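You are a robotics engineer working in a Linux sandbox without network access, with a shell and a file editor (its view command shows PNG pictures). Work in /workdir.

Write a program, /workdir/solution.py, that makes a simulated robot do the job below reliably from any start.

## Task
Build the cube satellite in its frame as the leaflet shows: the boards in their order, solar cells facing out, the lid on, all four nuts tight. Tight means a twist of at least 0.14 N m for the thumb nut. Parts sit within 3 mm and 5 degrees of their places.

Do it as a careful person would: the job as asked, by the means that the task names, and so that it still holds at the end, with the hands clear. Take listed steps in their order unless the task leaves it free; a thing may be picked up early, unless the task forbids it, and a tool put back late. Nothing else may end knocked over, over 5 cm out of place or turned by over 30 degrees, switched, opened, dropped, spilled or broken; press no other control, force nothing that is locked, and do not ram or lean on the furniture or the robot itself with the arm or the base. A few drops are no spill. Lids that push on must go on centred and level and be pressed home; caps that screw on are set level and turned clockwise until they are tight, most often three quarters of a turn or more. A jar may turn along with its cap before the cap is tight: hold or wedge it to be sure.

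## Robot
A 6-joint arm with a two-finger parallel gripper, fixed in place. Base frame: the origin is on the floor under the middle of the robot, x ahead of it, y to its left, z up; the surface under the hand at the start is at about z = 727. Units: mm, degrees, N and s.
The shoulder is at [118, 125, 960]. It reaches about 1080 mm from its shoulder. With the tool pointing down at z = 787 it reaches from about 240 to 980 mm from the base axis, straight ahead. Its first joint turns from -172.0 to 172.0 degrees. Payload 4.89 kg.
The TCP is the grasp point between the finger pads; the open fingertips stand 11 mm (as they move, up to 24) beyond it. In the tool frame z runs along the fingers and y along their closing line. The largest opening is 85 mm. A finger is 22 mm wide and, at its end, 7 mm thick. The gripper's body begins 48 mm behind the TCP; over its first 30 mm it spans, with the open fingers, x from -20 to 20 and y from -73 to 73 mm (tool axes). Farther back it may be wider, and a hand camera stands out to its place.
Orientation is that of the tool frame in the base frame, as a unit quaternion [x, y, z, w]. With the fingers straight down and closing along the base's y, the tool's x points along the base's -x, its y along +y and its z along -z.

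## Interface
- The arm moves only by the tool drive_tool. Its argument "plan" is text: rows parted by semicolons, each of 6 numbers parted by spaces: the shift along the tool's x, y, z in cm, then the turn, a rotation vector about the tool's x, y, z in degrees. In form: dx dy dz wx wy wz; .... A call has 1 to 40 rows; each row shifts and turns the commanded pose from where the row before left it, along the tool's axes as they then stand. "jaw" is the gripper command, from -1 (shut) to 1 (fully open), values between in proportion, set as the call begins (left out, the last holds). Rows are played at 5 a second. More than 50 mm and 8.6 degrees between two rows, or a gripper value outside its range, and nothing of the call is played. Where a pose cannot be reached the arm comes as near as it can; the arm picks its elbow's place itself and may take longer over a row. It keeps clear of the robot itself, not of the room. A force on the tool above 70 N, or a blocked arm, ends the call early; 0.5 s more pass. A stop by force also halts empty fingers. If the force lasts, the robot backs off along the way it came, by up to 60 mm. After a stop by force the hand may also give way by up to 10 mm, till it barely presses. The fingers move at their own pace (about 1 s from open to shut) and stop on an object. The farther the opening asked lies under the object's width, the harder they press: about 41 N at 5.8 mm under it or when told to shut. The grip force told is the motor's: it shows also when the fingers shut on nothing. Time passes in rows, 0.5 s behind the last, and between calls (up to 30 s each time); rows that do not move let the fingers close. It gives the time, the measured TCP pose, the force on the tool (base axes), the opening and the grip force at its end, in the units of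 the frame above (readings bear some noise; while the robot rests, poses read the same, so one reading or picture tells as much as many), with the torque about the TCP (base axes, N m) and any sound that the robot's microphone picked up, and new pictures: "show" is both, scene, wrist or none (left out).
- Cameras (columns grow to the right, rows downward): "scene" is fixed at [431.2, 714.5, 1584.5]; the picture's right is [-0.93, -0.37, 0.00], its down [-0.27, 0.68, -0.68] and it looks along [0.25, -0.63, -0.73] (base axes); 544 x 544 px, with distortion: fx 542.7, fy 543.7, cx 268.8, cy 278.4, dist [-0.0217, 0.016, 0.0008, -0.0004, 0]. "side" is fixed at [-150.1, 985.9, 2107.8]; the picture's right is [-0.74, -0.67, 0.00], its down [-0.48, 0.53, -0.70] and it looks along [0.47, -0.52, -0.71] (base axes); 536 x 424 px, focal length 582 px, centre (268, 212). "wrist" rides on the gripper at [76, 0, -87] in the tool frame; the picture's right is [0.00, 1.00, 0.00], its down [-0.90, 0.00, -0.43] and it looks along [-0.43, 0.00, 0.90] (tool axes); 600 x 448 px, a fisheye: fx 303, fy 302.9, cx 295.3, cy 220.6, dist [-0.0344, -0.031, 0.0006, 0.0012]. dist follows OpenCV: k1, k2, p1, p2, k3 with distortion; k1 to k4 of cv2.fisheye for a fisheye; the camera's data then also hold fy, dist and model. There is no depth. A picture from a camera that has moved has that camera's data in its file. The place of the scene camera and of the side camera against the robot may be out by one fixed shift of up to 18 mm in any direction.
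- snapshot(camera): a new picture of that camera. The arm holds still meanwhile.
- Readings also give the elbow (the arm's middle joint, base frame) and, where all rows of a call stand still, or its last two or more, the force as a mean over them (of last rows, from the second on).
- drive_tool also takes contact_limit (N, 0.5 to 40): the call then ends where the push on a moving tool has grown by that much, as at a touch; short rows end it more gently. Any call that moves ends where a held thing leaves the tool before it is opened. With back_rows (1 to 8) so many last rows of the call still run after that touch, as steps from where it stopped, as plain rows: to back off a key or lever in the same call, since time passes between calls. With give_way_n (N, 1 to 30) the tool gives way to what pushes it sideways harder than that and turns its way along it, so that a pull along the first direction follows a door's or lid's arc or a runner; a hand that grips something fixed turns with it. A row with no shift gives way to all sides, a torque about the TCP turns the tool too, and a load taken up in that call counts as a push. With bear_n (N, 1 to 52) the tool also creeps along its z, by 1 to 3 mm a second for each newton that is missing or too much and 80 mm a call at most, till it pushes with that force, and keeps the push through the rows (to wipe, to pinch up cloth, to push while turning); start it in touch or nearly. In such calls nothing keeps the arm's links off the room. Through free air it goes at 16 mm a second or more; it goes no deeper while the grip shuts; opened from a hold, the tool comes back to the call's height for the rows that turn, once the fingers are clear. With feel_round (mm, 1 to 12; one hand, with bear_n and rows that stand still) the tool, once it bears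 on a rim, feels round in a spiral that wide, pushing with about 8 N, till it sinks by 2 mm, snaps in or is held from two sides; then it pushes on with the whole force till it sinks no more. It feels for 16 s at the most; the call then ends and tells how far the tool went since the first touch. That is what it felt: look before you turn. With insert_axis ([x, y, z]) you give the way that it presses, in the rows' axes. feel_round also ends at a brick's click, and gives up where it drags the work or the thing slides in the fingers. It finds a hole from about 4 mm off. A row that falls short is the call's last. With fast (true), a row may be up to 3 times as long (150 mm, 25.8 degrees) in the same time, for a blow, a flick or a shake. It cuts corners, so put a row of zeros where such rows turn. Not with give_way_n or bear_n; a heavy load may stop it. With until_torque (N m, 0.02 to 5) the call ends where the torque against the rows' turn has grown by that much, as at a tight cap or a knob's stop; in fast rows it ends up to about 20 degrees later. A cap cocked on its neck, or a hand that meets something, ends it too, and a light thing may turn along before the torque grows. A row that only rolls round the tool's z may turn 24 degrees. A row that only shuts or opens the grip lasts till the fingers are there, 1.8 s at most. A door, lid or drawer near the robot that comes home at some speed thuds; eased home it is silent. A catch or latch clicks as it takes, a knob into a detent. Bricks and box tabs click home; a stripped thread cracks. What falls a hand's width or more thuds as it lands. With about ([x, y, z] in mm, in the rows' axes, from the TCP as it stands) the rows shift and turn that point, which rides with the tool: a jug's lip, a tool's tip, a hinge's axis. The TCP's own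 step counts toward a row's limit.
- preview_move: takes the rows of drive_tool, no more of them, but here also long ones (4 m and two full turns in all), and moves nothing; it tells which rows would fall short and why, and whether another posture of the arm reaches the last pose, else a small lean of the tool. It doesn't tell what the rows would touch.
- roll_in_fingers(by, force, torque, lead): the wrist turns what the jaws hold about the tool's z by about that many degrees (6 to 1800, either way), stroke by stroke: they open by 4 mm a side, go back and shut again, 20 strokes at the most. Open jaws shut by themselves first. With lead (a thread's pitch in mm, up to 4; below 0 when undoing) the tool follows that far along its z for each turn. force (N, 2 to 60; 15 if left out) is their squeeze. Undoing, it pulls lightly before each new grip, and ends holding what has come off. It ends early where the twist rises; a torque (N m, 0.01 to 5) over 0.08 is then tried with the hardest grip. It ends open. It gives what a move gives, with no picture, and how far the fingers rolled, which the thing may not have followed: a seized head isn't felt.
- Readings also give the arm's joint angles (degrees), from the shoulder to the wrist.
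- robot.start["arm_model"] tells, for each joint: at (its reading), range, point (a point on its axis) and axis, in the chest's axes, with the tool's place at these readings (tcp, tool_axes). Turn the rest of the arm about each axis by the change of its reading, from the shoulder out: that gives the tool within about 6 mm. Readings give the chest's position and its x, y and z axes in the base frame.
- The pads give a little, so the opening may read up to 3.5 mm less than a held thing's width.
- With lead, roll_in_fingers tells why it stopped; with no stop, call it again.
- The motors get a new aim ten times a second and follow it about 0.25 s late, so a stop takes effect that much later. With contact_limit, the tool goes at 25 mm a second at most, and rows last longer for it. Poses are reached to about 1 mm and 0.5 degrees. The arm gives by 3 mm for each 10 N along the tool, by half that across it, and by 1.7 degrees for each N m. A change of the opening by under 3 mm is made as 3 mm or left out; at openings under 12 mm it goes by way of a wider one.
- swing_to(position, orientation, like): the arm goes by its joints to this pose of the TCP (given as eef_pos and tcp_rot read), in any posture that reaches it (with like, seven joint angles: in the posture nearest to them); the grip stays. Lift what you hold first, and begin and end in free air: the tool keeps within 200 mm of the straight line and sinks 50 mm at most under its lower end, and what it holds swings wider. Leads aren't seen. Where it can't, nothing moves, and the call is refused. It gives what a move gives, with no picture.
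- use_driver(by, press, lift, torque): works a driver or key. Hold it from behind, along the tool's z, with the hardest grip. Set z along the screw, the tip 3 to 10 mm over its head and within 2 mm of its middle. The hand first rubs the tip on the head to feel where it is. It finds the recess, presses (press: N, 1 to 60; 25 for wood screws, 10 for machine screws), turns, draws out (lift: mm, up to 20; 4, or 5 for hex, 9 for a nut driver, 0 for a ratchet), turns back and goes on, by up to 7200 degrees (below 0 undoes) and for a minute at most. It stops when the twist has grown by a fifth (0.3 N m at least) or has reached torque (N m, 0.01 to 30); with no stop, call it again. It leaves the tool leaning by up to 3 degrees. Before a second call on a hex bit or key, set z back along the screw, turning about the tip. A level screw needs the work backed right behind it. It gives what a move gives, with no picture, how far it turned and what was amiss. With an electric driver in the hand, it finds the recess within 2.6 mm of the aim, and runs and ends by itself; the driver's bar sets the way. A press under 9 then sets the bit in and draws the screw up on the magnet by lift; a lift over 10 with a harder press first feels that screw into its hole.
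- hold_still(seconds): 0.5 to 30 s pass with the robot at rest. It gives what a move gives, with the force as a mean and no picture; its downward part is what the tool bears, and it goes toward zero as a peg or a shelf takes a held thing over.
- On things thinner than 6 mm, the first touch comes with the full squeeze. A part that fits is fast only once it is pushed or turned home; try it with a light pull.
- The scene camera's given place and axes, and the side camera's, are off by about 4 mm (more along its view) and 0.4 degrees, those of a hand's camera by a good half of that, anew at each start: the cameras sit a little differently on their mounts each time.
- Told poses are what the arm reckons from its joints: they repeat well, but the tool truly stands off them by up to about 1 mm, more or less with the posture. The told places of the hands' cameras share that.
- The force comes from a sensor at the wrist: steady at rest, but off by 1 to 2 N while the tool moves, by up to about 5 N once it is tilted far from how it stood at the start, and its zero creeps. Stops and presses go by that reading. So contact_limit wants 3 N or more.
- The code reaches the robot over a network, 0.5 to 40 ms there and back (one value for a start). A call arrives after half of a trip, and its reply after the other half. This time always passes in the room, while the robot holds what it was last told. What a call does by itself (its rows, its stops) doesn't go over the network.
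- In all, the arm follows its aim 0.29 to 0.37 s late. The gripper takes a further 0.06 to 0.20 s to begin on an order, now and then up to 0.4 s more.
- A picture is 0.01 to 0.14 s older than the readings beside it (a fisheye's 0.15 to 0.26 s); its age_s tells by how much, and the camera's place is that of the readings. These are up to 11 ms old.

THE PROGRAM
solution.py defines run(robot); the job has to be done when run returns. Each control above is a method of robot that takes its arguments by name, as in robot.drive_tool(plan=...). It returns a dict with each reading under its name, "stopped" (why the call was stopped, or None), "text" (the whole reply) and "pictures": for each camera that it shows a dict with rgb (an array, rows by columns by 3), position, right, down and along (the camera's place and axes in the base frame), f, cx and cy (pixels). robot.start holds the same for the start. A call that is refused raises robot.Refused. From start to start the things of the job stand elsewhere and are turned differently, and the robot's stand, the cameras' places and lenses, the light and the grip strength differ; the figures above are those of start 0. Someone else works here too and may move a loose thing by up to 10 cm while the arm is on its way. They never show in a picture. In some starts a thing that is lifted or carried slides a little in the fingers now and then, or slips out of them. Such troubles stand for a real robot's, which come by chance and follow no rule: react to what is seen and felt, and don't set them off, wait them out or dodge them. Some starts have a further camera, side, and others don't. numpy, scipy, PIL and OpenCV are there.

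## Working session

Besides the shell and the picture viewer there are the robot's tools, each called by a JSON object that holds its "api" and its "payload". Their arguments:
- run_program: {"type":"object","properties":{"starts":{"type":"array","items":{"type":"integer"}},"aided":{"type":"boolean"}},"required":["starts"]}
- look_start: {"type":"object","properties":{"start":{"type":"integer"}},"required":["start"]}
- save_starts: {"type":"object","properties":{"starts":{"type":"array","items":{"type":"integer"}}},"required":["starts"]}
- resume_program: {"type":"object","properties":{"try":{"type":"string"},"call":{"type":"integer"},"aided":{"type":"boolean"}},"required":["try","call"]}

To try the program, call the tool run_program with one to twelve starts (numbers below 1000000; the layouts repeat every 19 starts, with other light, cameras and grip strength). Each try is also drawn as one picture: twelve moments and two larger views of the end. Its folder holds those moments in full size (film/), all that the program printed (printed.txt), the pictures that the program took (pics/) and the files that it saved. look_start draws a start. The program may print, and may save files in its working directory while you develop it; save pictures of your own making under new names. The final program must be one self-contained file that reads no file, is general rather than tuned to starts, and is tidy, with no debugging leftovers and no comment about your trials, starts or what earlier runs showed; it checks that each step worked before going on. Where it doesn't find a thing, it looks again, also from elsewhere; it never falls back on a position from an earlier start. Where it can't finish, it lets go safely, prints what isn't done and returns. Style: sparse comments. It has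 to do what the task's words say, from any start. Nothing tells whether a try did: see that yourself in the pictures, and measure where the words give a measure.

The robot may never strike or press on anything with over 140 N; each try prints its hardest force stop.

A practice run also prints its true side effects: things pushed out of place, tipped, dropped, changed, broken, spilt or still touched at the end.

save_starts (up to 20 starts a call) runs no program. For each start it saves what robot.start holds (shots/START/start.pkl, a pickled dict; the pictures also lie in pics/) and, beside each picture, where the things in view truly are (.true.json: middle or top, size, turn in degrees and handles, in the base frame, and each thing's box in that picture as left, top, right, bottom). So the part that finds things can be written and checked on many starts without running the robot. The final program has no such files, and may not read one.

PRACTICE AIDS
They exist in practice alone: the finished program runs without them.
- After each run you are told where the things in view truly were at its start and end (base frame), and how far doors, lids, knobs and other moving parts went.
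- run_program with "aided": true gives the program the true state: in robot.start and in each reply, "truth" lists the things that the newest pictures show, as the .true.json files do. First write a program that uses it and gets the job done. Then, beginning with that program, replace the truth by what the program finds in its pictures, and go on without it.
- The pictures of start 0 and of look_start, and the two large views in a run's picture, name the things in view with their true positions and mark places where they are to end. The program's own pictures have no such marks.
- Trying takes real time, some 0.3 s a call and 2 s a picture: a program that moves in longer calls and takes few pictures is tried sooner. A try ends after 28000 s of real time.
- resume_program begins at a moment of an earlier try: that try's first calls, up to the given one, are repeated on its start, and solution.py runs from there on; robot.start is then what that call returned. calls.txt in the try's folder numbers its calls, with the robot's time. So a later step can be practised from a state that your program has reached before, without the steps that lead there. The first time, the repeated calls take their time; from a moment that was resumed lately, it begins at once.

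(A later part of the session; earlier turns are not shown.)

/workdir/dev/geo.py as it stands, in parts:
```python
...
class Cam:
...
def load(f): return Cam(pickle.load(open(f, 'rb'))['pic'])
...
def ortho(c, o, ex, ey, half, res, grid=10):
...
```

```bash
cd /workdir; for f in dev/e5.py dev/e6.py dev/e7.py dev/e8.py; do echo "=== $f"; cat $f; done; cat dev/mont.py
```

```text
=== dev/e5.py
def run(robot):
    a = Arm(robot)
    F = np.array([814., 71])
    OFF = np.array([-1, 1.])
    def find(name, near):
        t = min((t for t in a.truth if t['name'] == name), key=lambda t: np.linalg.norm(np.array(t['centre'][:2]) - near))
        return np.array(t['centre'][:2]) + OFF, t['yaw']
    def wrap(x): return (x + 180) % 360 - 180
    def pick(name, c, yaw, z, w, tag, flip=0):
        a.go([a.p[0], a.p[1], 900])
        a.go([c[0], c[1], 900], down(0), jaw=jaw(w)); a.go([c[0], c[1], 860], down(yaw))
        a.snap(tag + '_pre'); c, y = find(name, c)
        if name != 'thumb nut': yaw = wrap(y + 90 + flip)
        a.exact([c[0], c[1], z + 25], down(yaw))
        a.go([c[0], c[1], z], down(yaw), step=5, contact_limit=6); a.show('down')
        a.grip(0); a.show('grip')
        a.snap(tag + '_grip')
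        a.go([c[0], c[1], z + 30], down(yaw), step=10, still=2); a.show('lift')
        return c
    c = pick('battery board', [793, 205], 0, 774, 82, 'b0', 180)
    a.go([700, 150, 810], down(-90)); a.go([700, 150, 770], down(-90), step=4, contact_limit=4); a.show('set')
    a.grip(82)
    a.go([700, 150, 830], down(-90)); a.go([700, 150, 830], down(0))
    for name, c, yaw, z, w, zf in (('battery board', [700, 150], 90, 774, 82, 743), ('computer board', [755, 470], 56, 776, 55, 767), ('radio board', [597, 307], -58, 776, 58, 791)):
        tag = name[0]
        c = pick(name, c, yaw, z, w, tag)
        h = z - 727
        a.go([c[0], c[1], 862 + h])
        a.go([*F, 862 + h], down(0))
        a.exact([*F, 856 + h], down(0)); a.show('over')
        a.snap(tag + '_over')
        a.go([*F, 835 + h], down(0), step=2.5, contact_limit=5, still=2); a.show('z')
        if a.p[2] - h > 840:
            a.drive([np.zeros(6)] * 2, bear_n=8, feel_round=3); a.show('feel')
        a.go([*a.p[:2], zf + h - 2], down(0), step=5, contact_limit=12); a.show('on')
        for f in (10, 20):
            a.drive([np.zeros(6)] * 6, bear_n=f); a.show('bear%d' % f)
        a.grip(w - 6); a.show('open')
        a.go([*F, 920], down(0), contact_limit=8); a.show('out')
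        a.snap(tag + '_out'); print([t for t in a.truth if name in t['name']])
    for k, (y, pyaw, yaw, off) in enumerate(((-205, 0, 0, [0, 47]), (-251, 0, -90, [47, 0]), (-299, 0, 90, [-47, 0]), (-345, 180, 0, [0, -47]))):
        tag = 'p%d' % k
        c = np.array([735, y]) + OFF
        a.go([*c, 920], down(pyaw / 2), jaw=jaw(24)); a.exact([*c, 865], down(pyaw))
        a.snap(tag + '_pre')
        a.go([*c, 832], down(pyaw), step=5, contact_limit=6); a.show('down')
        a.grip(0); a.show('grip')
        a.go([*c, 850], down(pyaw), step=4, still=2); a.show('lift')
        a.go([*c, 950], down(pyaw)); a.snap(tag + '_up')
        a.go([*(c + F) / 2, 960], down((pyaw + yaw) / 2))
        T = F + off
        a.go([*T, 955], down(yaw))
        a.exact([*T, 940], down(yaw)); a.show('over'); a.snap(tag + '_over')
        for z in (935, 932, 929, 925, 915, 890, 860, 846, 843, 840):
            a.go([*T, z], down(yaw), step=3, contact_limit=4, still=2); a.show('z%d' % z)
            if a.o['stopped'] or a.F[2] > 3: break
        a.snap(tag + '_in')
        if a.p[2] > 900:
            a.drive([np.zeros(6)] * 2, bear_n=8, feel_round=3); a.show('feel')
            a.go([*a.p[:2], 840], down(yaw), step=5, contact_limit=8); a.show('on')
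        a.grip(12); a.show('open')
        a.go([*a.p[:2], 920], down(yaw), contact_limit=8, step=5); a.show('out')
        a.snap(tag + '_out'); print([t for t in a.truth if 'panel' in t['name'] and t['centre'][1] > 0])
=== dev/e6.py
def run(robot):
    a = Arm(robot); a.show('s')
    def tr(tag):
        a.snap(tag); a.snap(tag + 's', 'scene'); a.show(tag)
        print([(t['centre'], t['yaw'], t['tilt'], t['foot_top_z']) for t in a.truth if 'panel' in t['name'] and t['centre'][2] > 800])
    F = np.array([814., 71]); c = np.array([734, -298]); T = F + [-47, 0]
    tr('a')
    a.go([*(c + F) / 2, 960], down(45)); tr('b')
    a.go([*T, 955], down(90)); tr('c')
    a.go([*T, 945], down(90)); tr('d')
=== dev/e7.py
def run(robot):
    a = Arm(robot)
    F = np.array([814.5, 70.2])
    OFF = np.array([-1, 1.])
    def find(name, near):
        t = min((t for t in a.truth if t['name'] == name), key=lambda t: np.linalg.norm(np.array(t['centre'][:2]) - near))
        return np.array(t['centre'][:2]) + OFF, t['yaw']
    def tr(name):
        print([(t['centre'], t['yaw'], t['tilt'], t['foot_top_z']) for t in a.truth if name in t['name'] and t['centre'][2] > 780])
    def wrap(x): return (x + 180) % 360 - 180
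    for k, (y, pyaw, yaw, off) in enumerate(((-299, 0, 90, [-46, 0]), (-345, -180, 0, [0, -46]))):
        tag = 'p%d' % k
        c = np.array([735, y]) + OFF
        a.go([*c, 920], down(pyaw / 2), jaw=jaw(24)); a.exact([*c, 865], down(pyaw))
        a.snap(tag + '_pre')
        a.go([*c, 810], down(pyaw), step=5, contact_limit=6); a.show('down')
        a.grip(0); a.show('grip')
        a.go([*c, 830], down(pyaw), step=4, still=2); a.show('lift'); a.snap(tag + '_l'); tr('panel')
        a.go([*c, 940], down(pyaw)); a.snap(tag + '_up'); tr('panel')
        a.go([*(c + F) / 2, 950], down((pyaw + yaw) / 2))
        T = F + off
        a.go([*T, 945], down(yaw))
        a.exact([*T, 928], down(yaw)); a.show('over'); a.snap(tag + '_over');  a.snap(tag + '_overs', 'scene'); tr('panel')
        a.go([*T, 900], down(yaw), step=3, contact_limit=4, still=2); a.show('z')
        if a.p[2] > 902:
            a.drive([np.zeros(6)] * 2, bear_n=8, feel_round=3); a.show('feel')
        a.go([*a.p[:2], 841], down(yaw), step=4, contact_limit=8); a.show('on')
        a.grip(12); a.show('open')
        a.go([*a.p[:2], 860], down(yaw), contact_limit=8, step=5); a.show('out')
        a.go([*F, 900], down(yaw))
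        a.snap(tag + '_out'); tr('panel')
    c = np.array([610, -39])
    a.go([*c, 900], down(0), jaw=jaw(45)); a.go([*c, 830], down(-33)); a.snap('l_pre'); c, y = find('antenna lid', c); yaw = wrap(y + 90)
    a.exact([*c, 780], down(yaw)); z = 755
    a.go([*c, z], down(yaw), step=4, contact_limit=6); a.show('down')
    a.grip(0); a.show('grip'); a.snap('l_grip'); h = z - 727
    a.go([*c, 870 + h]); a.go([*F, 870 + h], down(0)); a.exact([*F, 857 + h], down(0)); a.show('over'); a.snap('l_over'); tr('lid')
    a.go([*F, 830 + h], down(0), step=2, contact_limit=5, still=2); a.show('z')
    if a.p[2] > 838 + h:
        a.drive([np.zeros(6)] * 2, bear_n=8, feel_round=3); a.show('feel')
    a.drive([np.zeros(6)] * 6, bear_n=10); a.show('bear')
    a.grip(34); a.go([*F, 920], down(0)); a.snap('l_out'); tr('lid')
    for k, (c, r) in enumerate((([630, 96], [-30, 24]), ([636, 210], [30, 30]))):
        tag = 'n%d' % k
        a.go([*c, 920], down(0), jaw=jaw(40)); a.go([*c, 810], down(0)); a.snap(tag + '_pre'); c, y = find('thumb nut', c)
        a.exact([*c, 785], down(0)); z = 760
        a.go([*c, z], down(0), step=4, contact_limit=6); a.show('down')
        a.grip(0); a.show('grip'); a.snap(tag + '_grip'); h = z - 727
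        T = F + r
        a.go([*c, 880 + h]); a.go([*T, 880 + h], down(0)); a.exact([*T, 856 + h], down(0)); a.show('over'); a.snap(tag + '_over'); tr('nut')
        a.go([*T, 835 + h], down(0), step=1.5, contact_limit=4, still=2); a.show('z'); a.snap(tag + '_on'); tr('nut')
        if k == 0:
            for i in range(4):
                a.take(robot.roll_in_fingers(by=720, force=15, torque=0.2, lead=1.0)); a.sync(); a.show('roll'); print(a.o['text'])
                a.snap(tag + '_r%d' % i); tr('nut')
                if a.o['stopped']: break
        else:
            a.drive([np.zeros(6)] * 4, bear_n=4); a.show('bear')
            for i in range(7):
                a.drive([[0, 0, 0, 0, 0, 20]], bear_n=3, until_torque=.2); a.show('turn')
            a.grip(30); a.snap(tag + '_r'); tr('nut')
        a.go([*a.p[:2], 930])
=== dev/e8.py
def run(robot):
    a = Arm(robot)
    def tr(name):
        print([(t['centre'], t['yaw'], t['tilt'], t['foot_top_z']) for t in a.truth if name in t['name'] and t['centre'][2] > 780])
    T = np.array([784.6, 94.0, 874.5])
    a.go([*T[:2], 900], down(60), jaw=jaw(30)); a.exact(T, down(60)); a.grip(0); a.show('grip')
    a.snap('n0'); 
    for i in range(40):
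        a.drive([[0, 0, 0, 0, 0, 2.5]] + [np.zeros(6)] * 0)
        print(i, round(Rot.from_matrix(a.R @ DOWN.T).as_euler('xyz', degrees=True)[2], 1), a.o['moment'], a.F, a.o['grip_width'], {k: v for k, v in a.o.items() if k not in KNOWN} or '')
        if i % 10 == 9: a.snap('n%d' % i); tr('nut')
    a.grip(30); a.go([*T[:2], 950], down(0))
    P = np.array([500, 450, 1250.])
    for yaw, w in ((20, 85), (110, 85), (110, 20)):
        a.go(P, down(yaw), jaw=jaw(w), still=3); a.show('g'); a.snap('g%d_%d' % (yaw, w), 'scene')
import sys,cv2,numpy as np
# mont.py out scale cols [crop=x0,y0,x1,y1] files...
out,sc,cols=sys.argv[1],float(sys.argv[2]),int(sys.argv[3]); fs=sys.argv[4:]
crop=None
if fs[0].startswith('crop='): crop=list(map(int,fs[0][5:].split(','))); fs=fs[1:]
ims=[]
for f in fs:
    im=cv2.imread(f)
    if crop: im=im[crop[1]:crop[3],crop[0]:crop[2]]
    im=cv2.resize(im,None,fx=sc,fy=sc,interpolation=cv2.INTER_CUBIC if sc>1 else cv2.INTER_AREA)
    cv2.putText(im,f.split('/')[-1][:-4],(3,14),0,0.5,(0,0,255),1); ims.append(im)
h=max(i.shape[0] for i in ims); w=max(i.shape[1] for i in ims)
ims=[cv2.copyMakeBorder(i,0,h-i.shape[0],0,w-i.shape[1],0) for i in ims]
while len(ims)%cols: ims.append(np.zeros_like(ims[0]))
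cv2.imwrite(out,np.vstack([np.hstack(ims[i:i+cols]) for i in range(0,len(ims),cols)]))
```

View /workdir/start0/pics/000_scene.png

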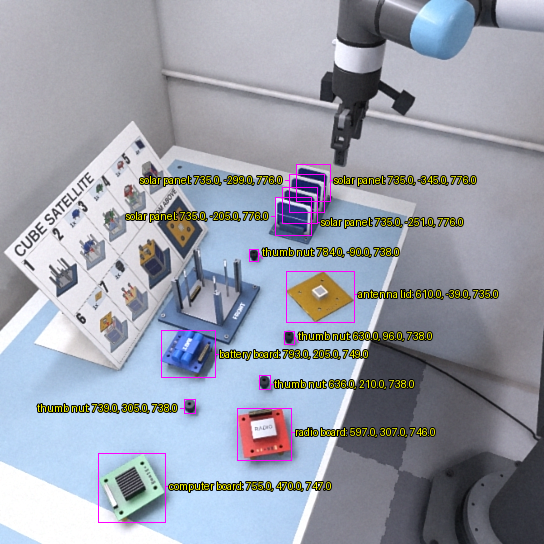

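```bash
cd /workdir; ls shots/0 shots/0/pics; python3 - <<'E'
import json,glob,pickle
for s in range(19):
    T={}
    for f in glob.glob(f'shots/{s}/pics/*.true.json'):
        j=json.load(open(f))
        L=j if isinstance(j,list) else j.get('things',j)
        for t in L:
            c=t.get('centre') or t.get('middle') or t.get('top')
            T[(t['name'],round(c[0]),round(c[1]))]=t
    st=pickle.load(open(f'shots/{s}/start.pkl','rb'))
    print(s,list(st['pictures']),st['eef_pos'],[round(v) for v in st['pictures']['scene']['position']])
    print('   ',[(k[0].split()[0][:5],k[1],k[2],round(t.get('yaw',0))) for k,t in sorted(T.items())])
E
cat shots/0/pics/*scene.true.json | head -60
```

```text
shots/0:
pics
start.pkl

shots/0/pics:
000_scene.json
000_scene.png
000_scene.true.json
000_side.json
000_side.png
000_side.true.json
000_wrist.json
000_wrist.png
000_wrist.true.json
0 ['scene', 'wrist', 'side'] [602.8, -102.1, 1062.2] [431, 714, 1584]
    [('anten', 610, -39, -123), ('batte', 793, 205, 92), ('compu', 755, 470, -34), ('radio', 597, 307, -148), ('solar', 735, -345, -180), ('solar', 735, -299, 180), ('solar', 735, -251, -180), ('solar', 735, -205, -180), ('thumb', 630, 96, 106), ('thumb', 636, 210, -179), ('thumb', 739, 305, 60), ('thumb', 784, -90, -90)]
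1 ['scene', 'wrist', 'side'] [564.4, -19.8, 1058.0] [386, 566, 1459]
    [('anten', 815, -195, -119), ('batte', 851, 287, -40), ('compu', 828, 100, 102), ('radio', 649, -80, 1), ('solar', 785, -445, -180), ('solar', 785, -399, 180), ('solar', 785, -351, -180), ('solar', 785, -305, -180), ('thumb', 640, 132, -72), ('thumb', 671, 195, -134), ('thumb', 733, -72, 47), ('thumb', 914, 127, 22)]
2 ['scene', 'wrist', 'side'] [557.1, 254.6, 1089.5] [285, 666, 1368]
    [('anten', 827, -211, 149), ('batte', 744, 362, -143), ('compu', 601, 146, -12), ('radio', 835, 84, -87), ('solar', 735, -445, -180), ('solar', 735, -399, 180), ('solar', 735, -351, -180), ('solar', 735, -305, -180), ('thumb', 570, -135, 166), ('thumb', 619, -13, 73), ('thumb', 692, 182, -134), ('thumb', 747, 193, 135)]
3 ['scene', 'wrist', 'side'] [424.5, -415.0, 1050.9] [388, 748, 1427]
    [('anten', 664, -57, -7), ('batte', 973, 321, -38), ('compu', 843, 372, 96), ('radio', 615, 247, 130), ('solar', 785, -345, -180), ('solar', 785, -299, 180), ('solar', 785, -251, -180), ('solar', 785, -205, -180), ('thumb', 706, 164, 147), ('thumb', 713, 293, 143), ('thumb', 787, 190, 145), ('thumb', 894, 210, -119)]
4 ['scene', 'wrist', 'side'] [501.8, -257.4, 1117.3] [231, 961, 1704]
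    [('anten', 618, -99, -150), ('batte', 838, 143, -177), ('compu', 924, 312, -19), ('radio', 759, 251, -69), ('solar', 735, -395, 180), ('solar', 735, -349, 180), ('solar', 735, -301, 180), ('solar', 735, -255, 180), ('thumb', 567, 59, 138), ('thumb', 590, 269, 69), ('thumb', 663, 93, -6), ('thumb', 687, 365, -95)]
5 ['scene', 'wrist', 'side'] [558.6, 148.4, 1035.5] [57, 923, 1563]
    [('anten', 765, -191, 104), ('batte', 599, 84, 44), ('compu', 785, 256, 109), ('radio', 775, 123, -157), ('solar', 685, -445, 180), ('solar', 685, -399, 180), ('solar', 685, -351, 180), ('solar', 685, -305, 180), ('thumb', 478, -111, -41), ('thumb', 495, 199, 18), ('thumb', 619, -49, -124), ('thumb', 667, -169, -105)]
6 ['scene', 'wrist', 'side'] [459.9, -237.6, 1082.4] [284, 851, 1520]
    [('anten', 849, -243, 87), ('batte', 680, -124, -100), ('compu', 921, 87, 110), ('radio', 731, 139, -101), ('solar', 835, -495, -180), ('solar', 835, -449, 180), ('solar', 835, -401, -180), ('solar', 835, -355, -180), ('thumb', 785, -128, -163), ('thumb', 785, 24, -92), ('thumb', 836, 92, -21), ('thumb', 900, 213, -6)]
7 ['scene', 'wrist', 'side'] [278.6, -330.8, 1079.5] [341, 870, 1616]
    [('anten', 693, 37, -41), ('batte', 895, 144, 7), ('compu', 695, 219, 82), ('radio', 613, -144, 103), ('solar', 785, -495, -180), ('solar', 785, -449, 180), ('solar', 785, -401, -180), ('solar', 785, -355, -180), ('thumb', 729, -256, -93), ('thumb', 733, -186, -21), ('thumb', 821, -238, 122), ('thumb', 933, 67, -42)]
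8 ['scene', 'wrist', 'side'] [565.4, 151.7, 1123.1] [323, 814, 1508]
    [('anten', 543, -45, 83), ('batte', 676, 550, 114), ('compu', 603, 387, -95), ('radio', 673, 271, -89), ('solar', 685, -295, 180), ('solar', 685, -249, 180), ('solar', 685, -201, 180), ('solar', 685, -155, 180), ('thumb', 584, 160, -39), ('thumb', 626, 169, 154), ('thumb', 635, -34, -152), ('thumb', 851, 311, 91)]
9 ['scene', 'wrist', 'side'] [488.4, -412.8, 1041.1] [42, 621, 1954]
    [('anten', 672, -62, -108), ('batte', 746, 345, -116), ('compu', 602, 509, -147), ('radio', 627, 235, 90), ('solar', 685, -295, -180), ('solar', 685, -249, 180), ('solar', 685, -201, -180), ('solar', 685, -155, -180), ('thumb', 551, -65, 156), ('thumb', 587, 138, -18), ('thumb', 648, 42, 33), ('thumb', 700, 213, -100)]
10 ['scene', 'wrist', 'side'] [501.0, -338.6, 1123.5] [409, 663, 1485]
    [('anten', 651, -243, -169), ('batte', 712, 202, -97), ('compu', 671, 382, -138), ('radio', 849, 199, -161), ('solar', 785, -395, 180), ('solar', 785, -349, 180), ('solar', 785, -301, 180), ('solar', 785, -255, 180), ('thumb', 726, 18, 131), ('thumb', 744, 120, 159), ('thumb', 871, -189, 21), ('thumb', 896, 388, 126)]
11 ['scene', 'wrist', 'side'] [478.1, -181.6, 1055.8] [498, 664, 1505]
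    [('anten', 806, -199, 94), ('batte', 814, 173, -38), ('compu', 865, 329, 62), ('radio', 655, 85, 108), ('solar', 785, -445, -180), ('solar', 785, -399, 180), ('solar', 785, -351, -180), ('solar', 785, -305, -180), ('thumb', 572, 199, -65), ('thumb', 691, -123, 173), ('thumb', 694, -174, 173), ('thumb', 742, 290, 40)]
12 ['scene', 'wrist', 'side'] [554.7, -82.1, 1102.6] [259, 555, 1590]
    [('anten', 579, -179, 102), ('batte', 534, 206, -135), ('compu', 636, 405, -95), ('radio', 772, 128, -169), ('solar', 685, -445, -180), ('solar', 685, -399, 180), ('solar', 685, -351, -180), ('solar', 685, -305, -180), ('thumb', 603, -42, -25), ('thumb', 657, 153, 149), ('thumb', 688, 205, 90), ('thumb', 852, -185, 165)]
13 ['scene', 'wrist', 'side'] [617.0, 61.6, 1116.5] [342, 624, 1543]
    [('anten', 609, -29, 94), ('batte', 664, 95, -92), ('compu', 663, 377, -166), ('radio', 943, 336, -65), ('solar', 735, -395, -180), ('solar', 735, -349, 180), ('solar', 735, -301, -180), ('solar', 735, -255, -180), ('thumb', 545, 91, 22), ('thumb', 720, 221, -28), ('thumb', 728, -137, 133), ('thumb', 746, -178, 99)]
14 ['scene', 'wrist', 'side'] [560.4, -20.2, 1064.6] [997, 354, 1640]
    [('anten', 834, -193, 72), ('batte', 840, 159, 103), ('compu', 703, 280, -8), ('radio', 684, 63, -14), ('solar', 785, -445, -180), ('solar', 785, -399, 180), ('solar', 785, -351, -180), ('solar', 785, -305, -180), ('thumb', 623, -51, 1), ('thumb', 670, -240, 126), ('thumb', 726, -189, -12), ('thumb', 949, -378, -47)]
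15 ['scene', 'wrist', 'side'] [388.2, 296.6, 1043.9] [395, 721, 1898]
    [('anten', 733, -73, 105), ('batte', 761, 397, -1), ('compu', 824, 244, -99), ('radio', 689, 79, -33), ('solar', 835, -345, 180), ('solar', 835, -299, 180), ('solar', 835, -251, 180), ('solar', 835, -205, 180), ('thumb', 740, 225, 58), ('thumb', 883, -89, 76), ('thumb', 968, 282, -98), ('thumb', 969, 207, -121)]
16 ['scene', 'wrist', 'side'] [562.1, -311.4, 1101.3] [301, 795, 1942]
    [('anten', 616, 48, 16), ('batte', 645, 354, -84), ('compu', 744, 497, 159), ('radio', 772, 255, -124), ('solar', 735, -345, 180), ('solar', 735, -299, 180), ('solar', 735, -251, 180), ('solar', 735, -205, 180), ('thumb', 651, 186, 61), ('thumb', 723, -48, -54), ('thumb', 790, 360, -138), ('thumb', 923, 399, -122)]
17 ['scene', 'wrist', 'side'] [512.0, -349.6, 1111.9] [270, 746, 1837]
    [('anten', 747, -173, -94), ('batte', 904, 166, -85), ('compu', 960, 314, 139), ('radio', 706, 116, 102), ('solar', 835, -445, 180), ('solar', 835, -399, 180), ('solar', 835, -351, 180), ('solar', 835, -305, 180), ('thumb', 738, -275, -51), ('thumb', 745, 288, 21), ('thumb', 756, -410, 109), ('thumb', 782, 44, 120)]
18 ['scene', 'wrist', 'side'] [360.1, -325.3, 1052.8] [253, 837, 1890]
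    [('anten', 819, -138, -145), ('batte', 717, 319, -139), ('compu', 844, 466, 159), ('radio', 702, 189, 140), ('solar', 835, -395, -180), ('solar', 835, -349, 180), ('solar', 835, -301, -180), ('solar', 835, -255, -180), ('thumb', 674, -199, 144), ('thumb', 794, 202, 160), ('thumb', 795, 138, -116), ('thumb', 889, 128, 11)]
{"time_s": 0.0, "things": [{"name": "battery board", "centre": [793.0, 205.0, 749.0], "size": [78.0, 78.0, 44.0], "yaw": 92.0, "tilt": 0, "foot_top_z": [727.0, 770.0], "box": [161, 330, 215, 377]}, {"name": "computer board", "centre": [755.0, 470.0, 747.0], "size": [78.0, 78.0, 40.0], "yaw": -34.0, "tilt": 0, "foot_top_z": [727.0, 767.0], "box": [98, 453, 165, 522]}, {"name": "radio board", "centre": [597.0, 307.0, 746.0], "size": [78.0, 78.0, 39.0], "yaw": -148.0, "tilt": 0, "foot_top_z": [727.0, 766.0], "box": [237, 408, 291, 460]}, {"name": "solar panel", "centre": [735.0, -205.0, 776.0], "size": [86.0, 3.0, 89.0], "yaw": -180.0, "tilt": 1, "foot_top_z": [732.0, 821.0], "box": [275, 197, 311, 235]}, {"name": "solar panel", "centre": [735.0, -251.0, 776.0], "size": [86.0, 3.0, 89.0], "yaw": -180.0, "tilt": 1, "foot_top_z": [732.0, 821.0], "box": [282, 187, 317, 223]}, {"name": "solar panel", "centre": [735.0, -299.0, 776.0], "size": [86.0, 3.0, 89.0], "yaw": 180.0, "tilt": 1, "foot_top_z": [732.0, 821.0], "box": [289, 174, 324, 212]}, {"name": "solar panel", "centre": [735.0, -345.0, 776.0], "size": [86.0, 3.0, 89.0], "yaw": -180.0, "tilt": 1, "foot_top_z": [732.0, 821.0], "box": [296, 164, 330, 201]}, {"name": "antenna lid", "centre": [610.0, -39.0, 735.0], "size": [102.0, 102.0, 17.0], "yaw": -123.0, "tilt": 0, "foot_top_z": [727.0, 744.0], "box": [286, 271, 354, 322]}, {"name": "thumb nut", "centre": [739.0, 305.0, 738.0], "size": [19.0, 19.0,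 22.0], "yaw": 60.0, "tilt": 0, "foot_top_z": [727.0, 749.0], "box": [184, 399, 195, 413]}, {"name": "thumb nut", "centre": [630.0, 96.0, 738.0], "size": [19.0, 19.0, 22.0], "yaw": 106.0, "tilt": 0, "foot_top_z": [727.0, 749.0], "box": [284, 331, 294, 344]}, {"name": "thumb nut", "centre": [636.0, 210.0, 738.0], "size": [19.0, 19.0, 22.0], "yaw": -179.0, "tilt": 0, "foot_top_z": [727.0, 749.0], "box": [259, 375, 270, 389]}, {"name": "thumb nut", "centre": [784.0, -90.0, 738.0], "size": [19.0, 19.0, 22.0], "yaw": -90.0, "tilt": 0, "foot_top_z": [727.0, 749.0], "box": [249, 249, 258, 261]}]}
```

```bash
cd /workdir; mkdir -p v; for s in $(seq 0 18); do cp shots/$s/pics/000_scene.png v/s$s.png; done; python3 dev/mont.py v/a.png 0.62 5 $(for s in $(seq 0 18); do echo v/s$s.png; done); python3 - <<'E'
import pickle,numpy as np
st=pickle.load(open('/workdir/shots/0/start.pkl','rb'))
print({k:v for k,v in st.items() if k not in('pictures',)})
E
```

```text
{'stopped': None, 'text': 'time: 0.0\neef_pos: [602.8, -102.1, 1062.2]\ntcp_rot: [0.001, 1.0, 0.0, -0.001]\nwrist_force: [0.0, 0.0, 0.0]\nmoment: [0.0, 0.0, 0.0]\ngrip_width: 85.1\ngripper_force: 0.0\njoint angles: [-24.7, 7.0, 0.0, 94.4, 101.4, 90.0, -24.6]\nelbow: [109.9, -15.0, 1381.9]\nchest position: [-0.0, -0.0, 960.3]\nchest axes: [[1.0, 0.0, 0.0], [0.0, 1.0, 0.0], [0.0, 0.0, 1.0]]', 'time': 0.0, 'eef_pos': [602.8, -102.1, 1062.2], 'tcp_rot': [0.001, 1.0, 0.0, -0.001], 'wrist_force': [0.0, 0.0, 0.0], 'moment': [0.0, 0.0, 0.0], 'grip_width': 85.1, 'gripper_force': 0.0, 'joint angles': [-24.7, 7.0, 0.0, 94.4, 101.4, 90.0, -24.6], 'elbow': [109.9, -15.0, 1381.9], 'chest position': [-0.0, -0.0, 960.3], 'chest axes': [[1.0, 0.0, 0.0], [0.0, 1.0, 0.0], [0.0, 0.0, 1.0]], 'arm_model': {'at': [-24.67, 7.0, 0.0, 94.42, 101.35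, 90.02, -24.6], 'range': [[-170.0, 170.0], [-95.0, 112.0], [0.0, 0.0], [2.0, 164.0], [-66.0, 273.0], [-170.0, 170.0], [-175.0, 175.0]], 'point': [[60.0, 0.0, 0.0], [117.6, 125.4, 0.0], [117.6, 125.4, 0.0], [110.0, -15.3, 421.8], [459.1, -175.6, 344.2], [512.2, -60.2, 344.2], [602.9, -102.0, 244.1]], 'axis': [[0.0, 0.0, 1.0], [0.4174, 0.9087, 0.0], [0.0, 0.0, 0.0], [0.4174, 0.9087, 0.0], [-0.4174, -0.9087, 0.0], [-0.9087, 0.4174, 0.0011], [-0.0012, 0.0001, -1.0]], 'slides': [False, False, False, False, False, False, False], 'tcp': [602.7, -102.0, 102.1], 'tool_axes': [[-1.0, 0.0012, 0.0012], [0.0012, 1.0, 0.0001], [-0.0012, 0.0001, -1.0]]}}
```

View /workdir/v/a.png

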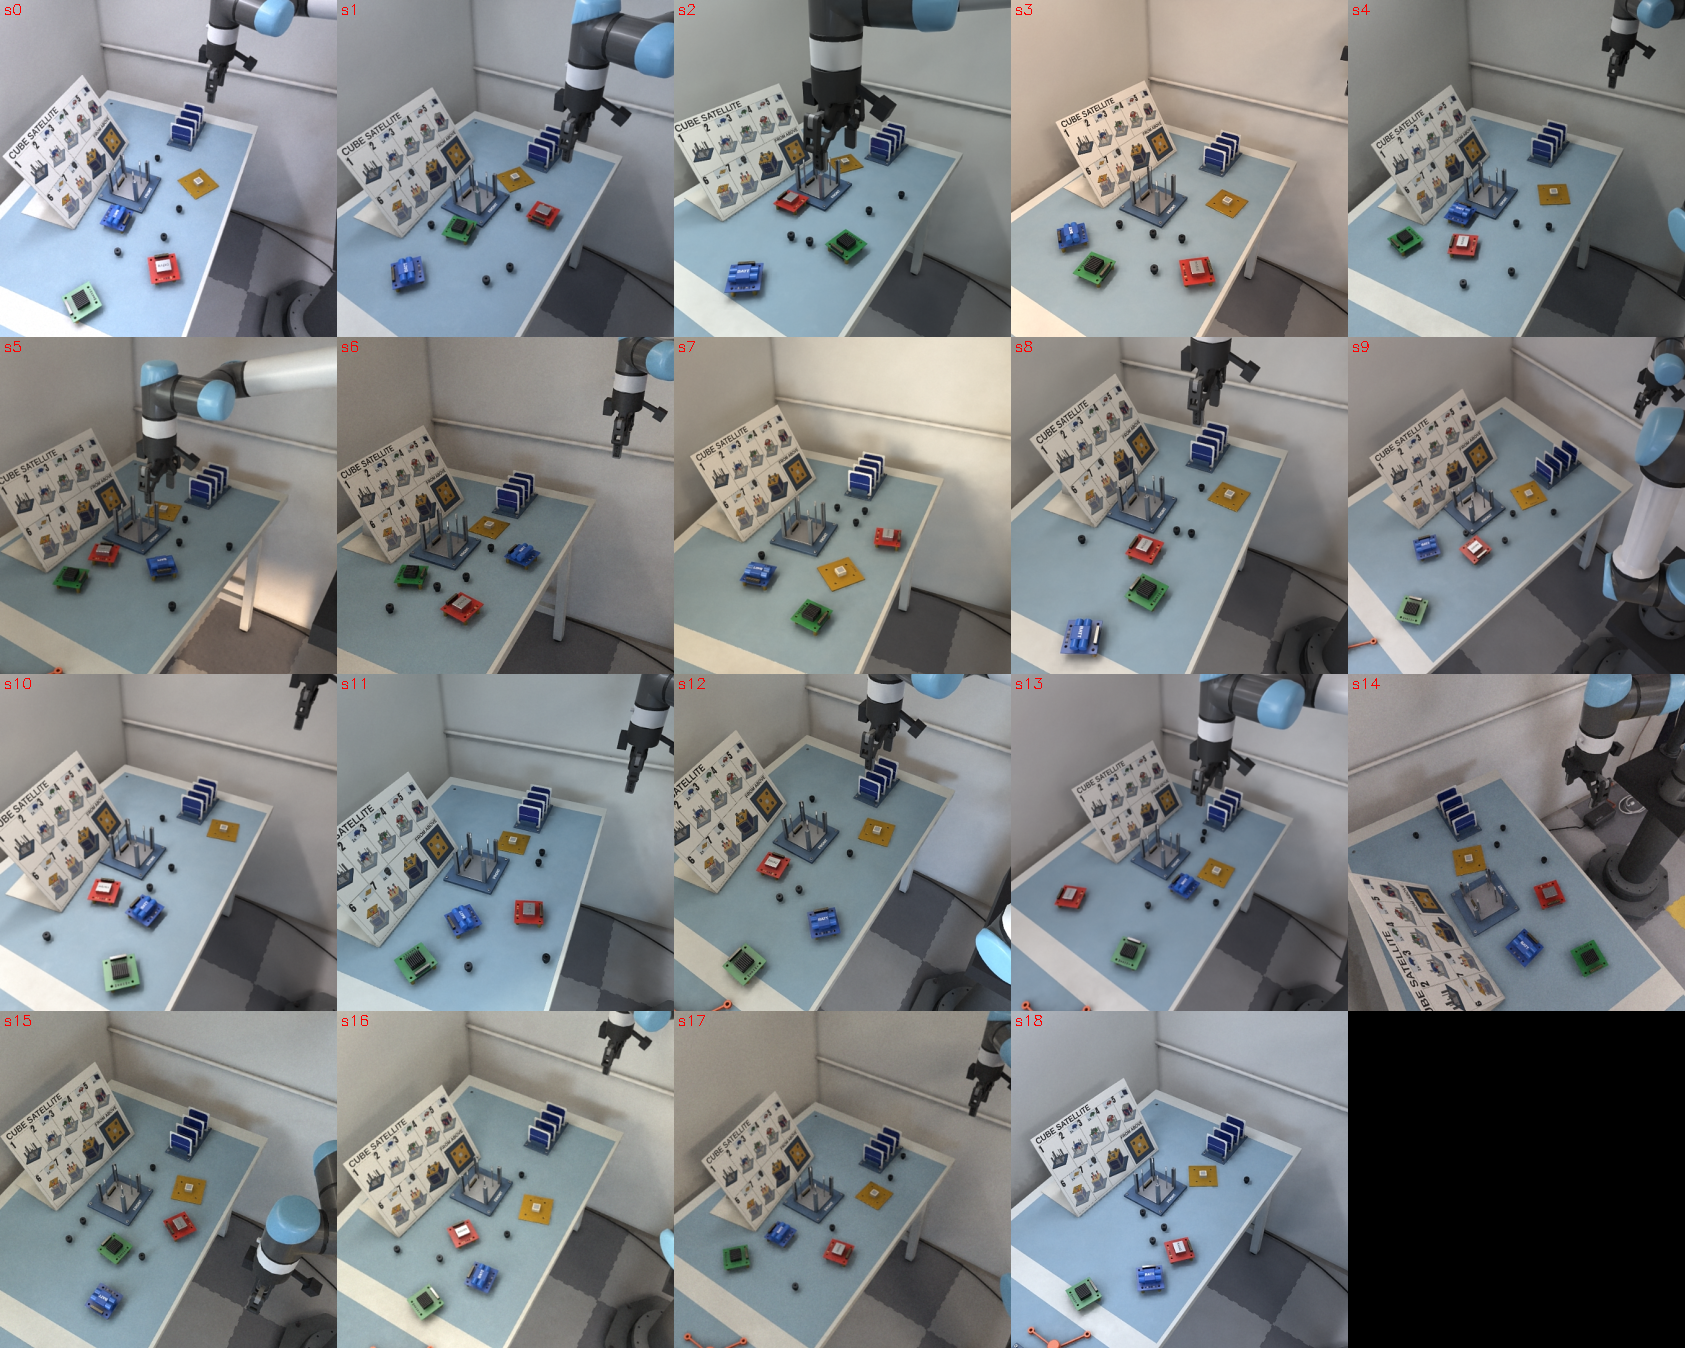

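```bash
cd /workdir; ls runs/003_start0 runs/004_start0 runs/007_start0 runs/009_start0 | tr '\n' ' ' | sed 's/[a-z0-9_-]*\.pkl//g'; python3 dev/mont.py v/a.png 0.9 3 runs/003_start0/{frame0,top0}.png runs/004_start0/{fr0,fl80}.png runs/007_start0/{b_pre,b_grip,c_pre,c_over,r_pre}.png
```

```text
runs/003_start0:  batt0.png  batt1.png calls.txt  comp0.png  comp1.png film film.png  frame0.png  frame1.png  frame2.png  frame3.png  leaf0.png  leaf1.png  leaf2.png  lid0.png  lid1.png  nut0.png  nut1.png pics printed.txt  rack0.png  rack1.png  rack2.png  rack3.png  radio0.png  radio1.png solution.py  top0.png  runs/004_start0: calls.txt film film.png  fl-160.png  fl-80.png  fl0.png  fl160.png  fl80.png  fr-160.png  fr-80.png  fr0.png  fr160.png  fr80.png  jaw-10.png  jaw-5.png  jaw-8.png  jaw0.png  jaw10.png  jaw5.png pics printed.txt solution.py  runs/007_start0:  b0_grip.png  b0_pre.png  b_grip.png  b_out.png  b_over.png  b_pre.png  c_grip.png  c_out.png  c_over.png  c_pre.png calls.txt film film.png  p0_in.png  p0_out.png  p0_over.png  p0_pre.png  p0_up.png  p1_in.png  p1_out.png  p1_over.png  p1_pre.png  p1_up.png  p2_in.png  p2_out.png  p2_over.png  p2_pre.png  p2_up.png  p3_in.png  p3_out.png  p3_over.png  p3_pre.png  p3_up.png pics printed.txt  r_grip.png  r_out.png  r_over.png  r_pre.png solution.py  runs/009_start0: calls.txt film film.png  l_grip.png  l_out.png  l_over.png  l_pre.png  n0_grip.png  n0_on.png  n0_over.png  n0_pre.png  n0_r0.png  n0_r1.png  n0_r2.png  n1_grip.png  n1_on.png  n1_over.png  n1_pre.png  n1_r.png  p0_l.png  p0_out.png  p0_over.png  p0_overs.png  p0_pre.png  p0_up.png  p1_l.png  p1_out.png  p1_over.png  p1_overs.png  p1_pre.png  p1_up.png pics printed.txt solution.py 
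```

View /workdir/v/a.png

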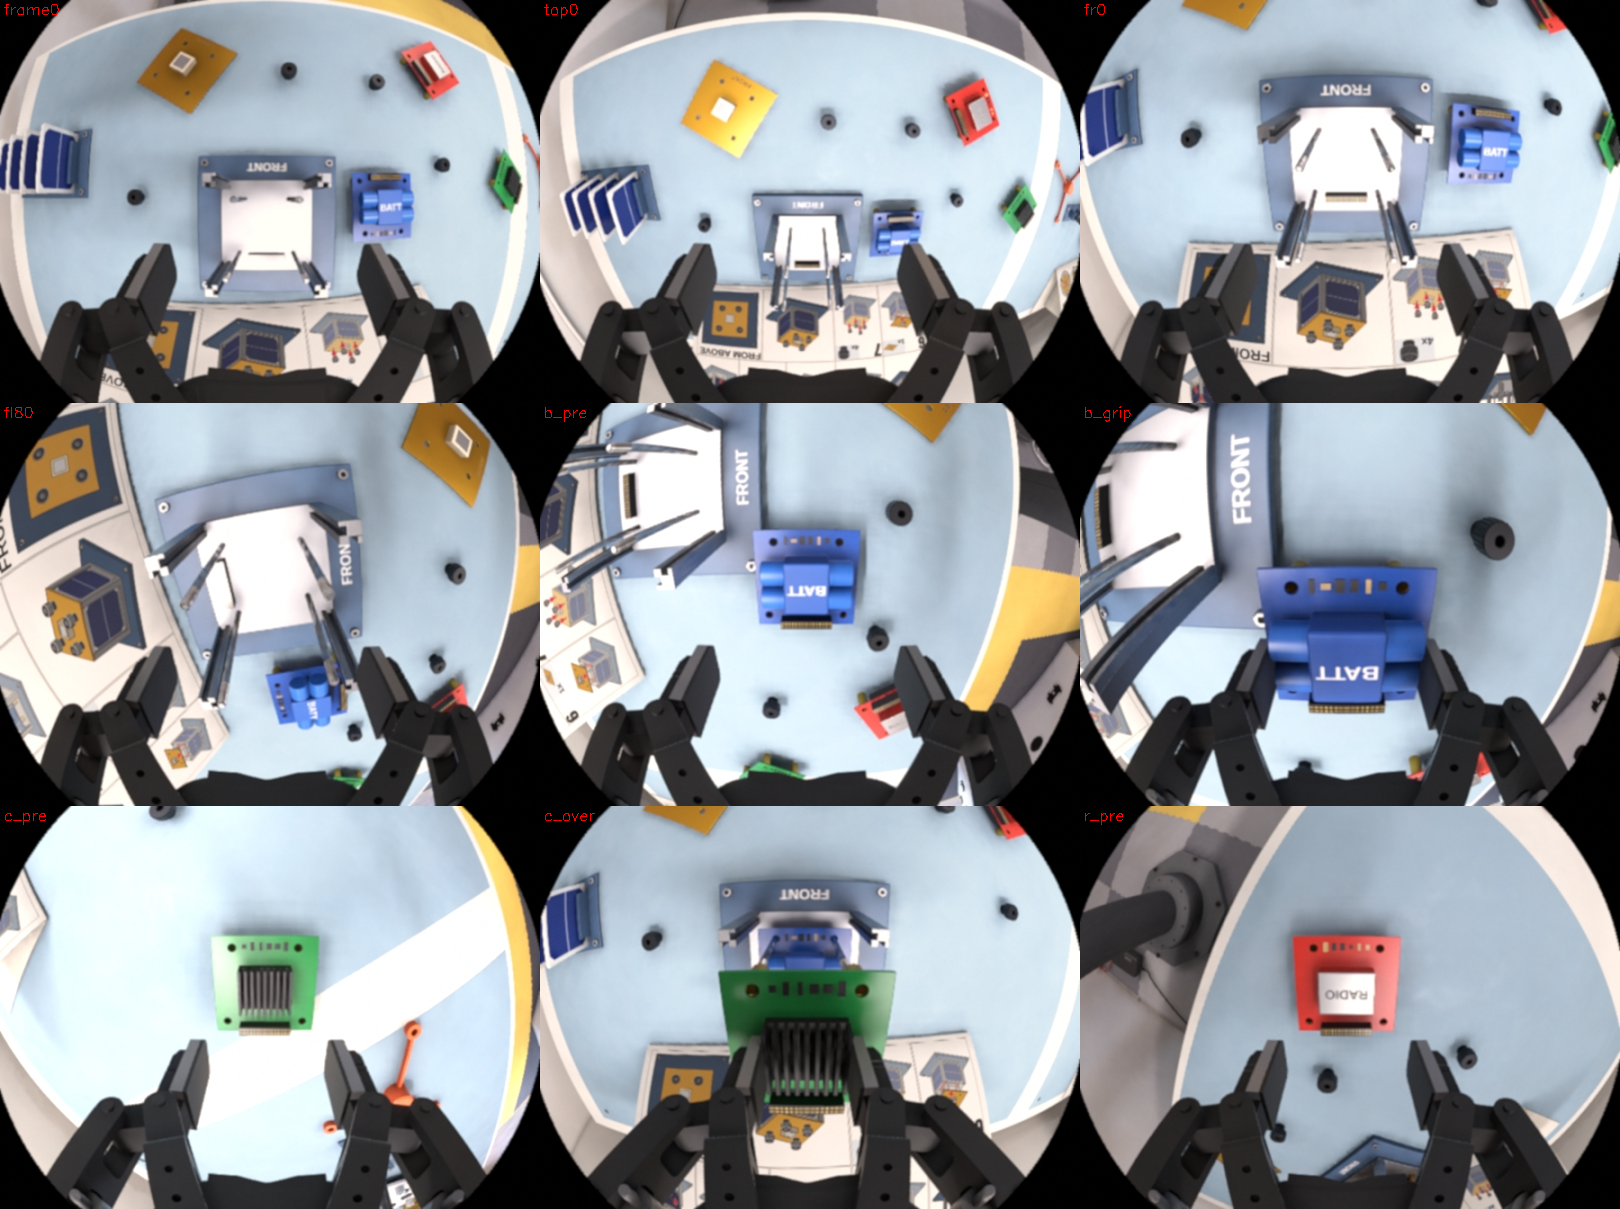

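```bash
cd /workdir; cat > dev/lay.py <<'E'
import sys; sys.path.insert(0,'dev')
from geo import *
import json,glob
def truth(s):
    T={}
    for f in glob.glob(f'shots/{s}/pics/*.true.json'):
        for t in json.load(open(f))['things']: T[(t['name'],*t['centre'][:2])]=t
    return list(T.values())
def frame(s):
    P=[t['centre'] for t in truth(s) if 'panel' in t['name']]
    return np.array([P[0][0]+80,max(p[1] for p in P)+275])
if __name__=='__main__':
  for s in range(19):
    st=pickle.load(open(f'shots/{s}/start.pkl','rb'))
    F=frame(s)
    c=Cam(st['pictures']['scene'])
    im=ortho(c,[*F,730],[0,-1,0],[-1,0,0],330,2,grid=0)
    for x in (-80,80):
        for y in (-80,80): cv2.circle(im,(int(165-y/2),int(165-x/2)),2,(0,0,255),-1)
    cv2.line(im,(0,115),(330,115),(0,255,0))
    cv2.imwrite(f'v/s{s}.png',im)
    print(s,F,set(t['foot_top_z'][0] for t in truth(s)))
E
python3 dev/lay.py | tr '\n' ';'; python3 dev/mont.py v/a.png 1 5 $(for s in $(seq 0 18); do echo v/s$s.png; done)
```

```text
0 [815.  70.] {732.0, 727.0};1 [865. -30.] {732.0, 727.0};2 [815. -30.] {732.0, 727.0};3 [865.  70.] {732.0, 727.0};4 [815.  20.] {732.0, 727.0};5 [765. -30.] {732.0, 727.0};6 [915. -80.] {732.0, 727.0};7 [865. -80.] {732.0, 727.0};8 [765. 120.] {732.0, 727.0};9 [765. 120.] {732.0, 727.0};10 [865.  20.] {732.0, 727.0};11 [865. -30.] {732.0, 727.0};12 [765. -30.] {732.0, 727.0};13 [815.  20.] {732.0, 727.0};14 [865. -30.] {732.0, 727.0};15 [915.  70.] {732.0, 727.0};16 [815.  70.] {732.0, 727.0};17 [915. -30.] {732.0, 727.0};18 [915.  20.] {732.0, 727.0};
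```

View /workdir/v/a.png

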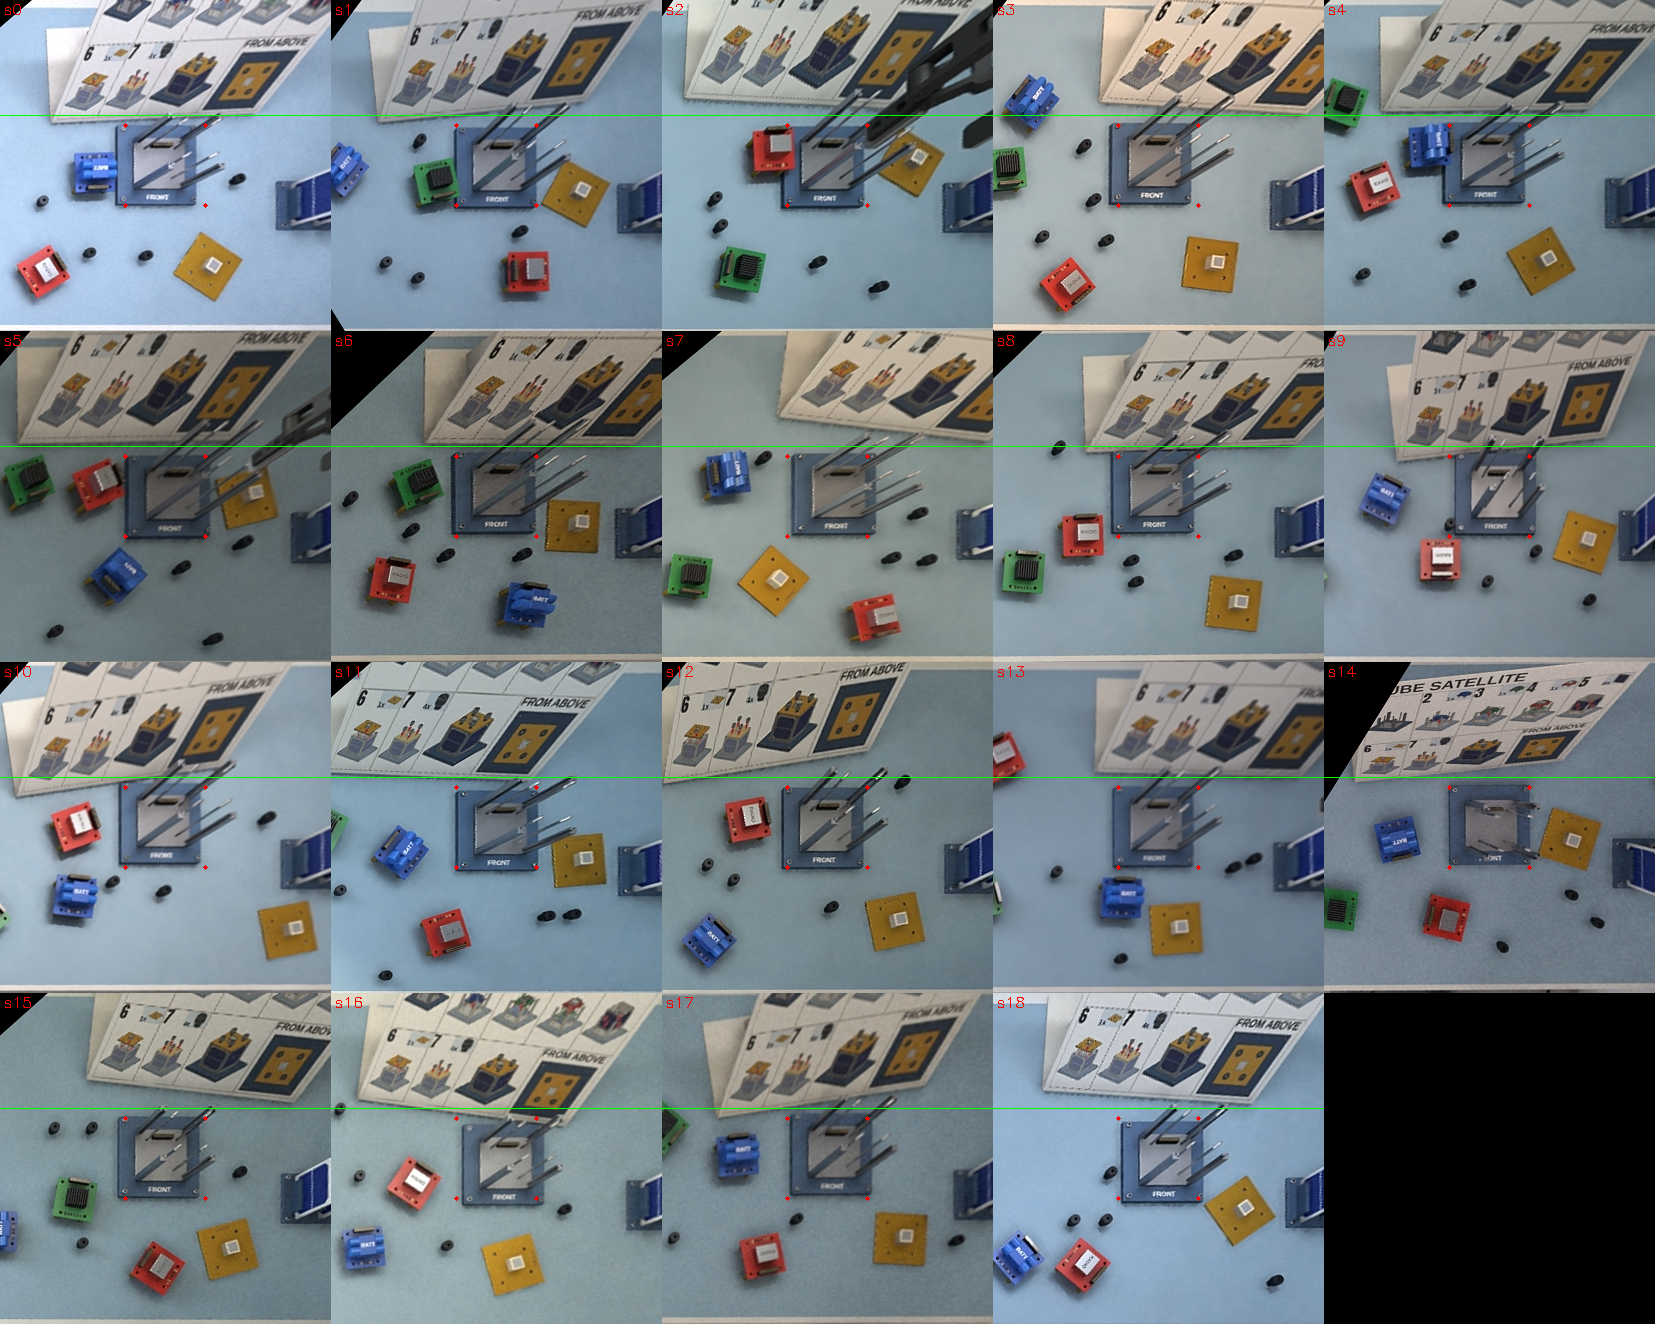

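```bash
cd /workdir; python3 dev/mont.py v/a.png 0.9 3 runs/003_start0/rack{0,1,2,3}.png runs/009_start0/{p0_pre,p0_up,p0_over,p1_over,p1_out}.png; grep -n "rack" dev/e2.py dev/e3.py | head
```

```text
(no output)
```

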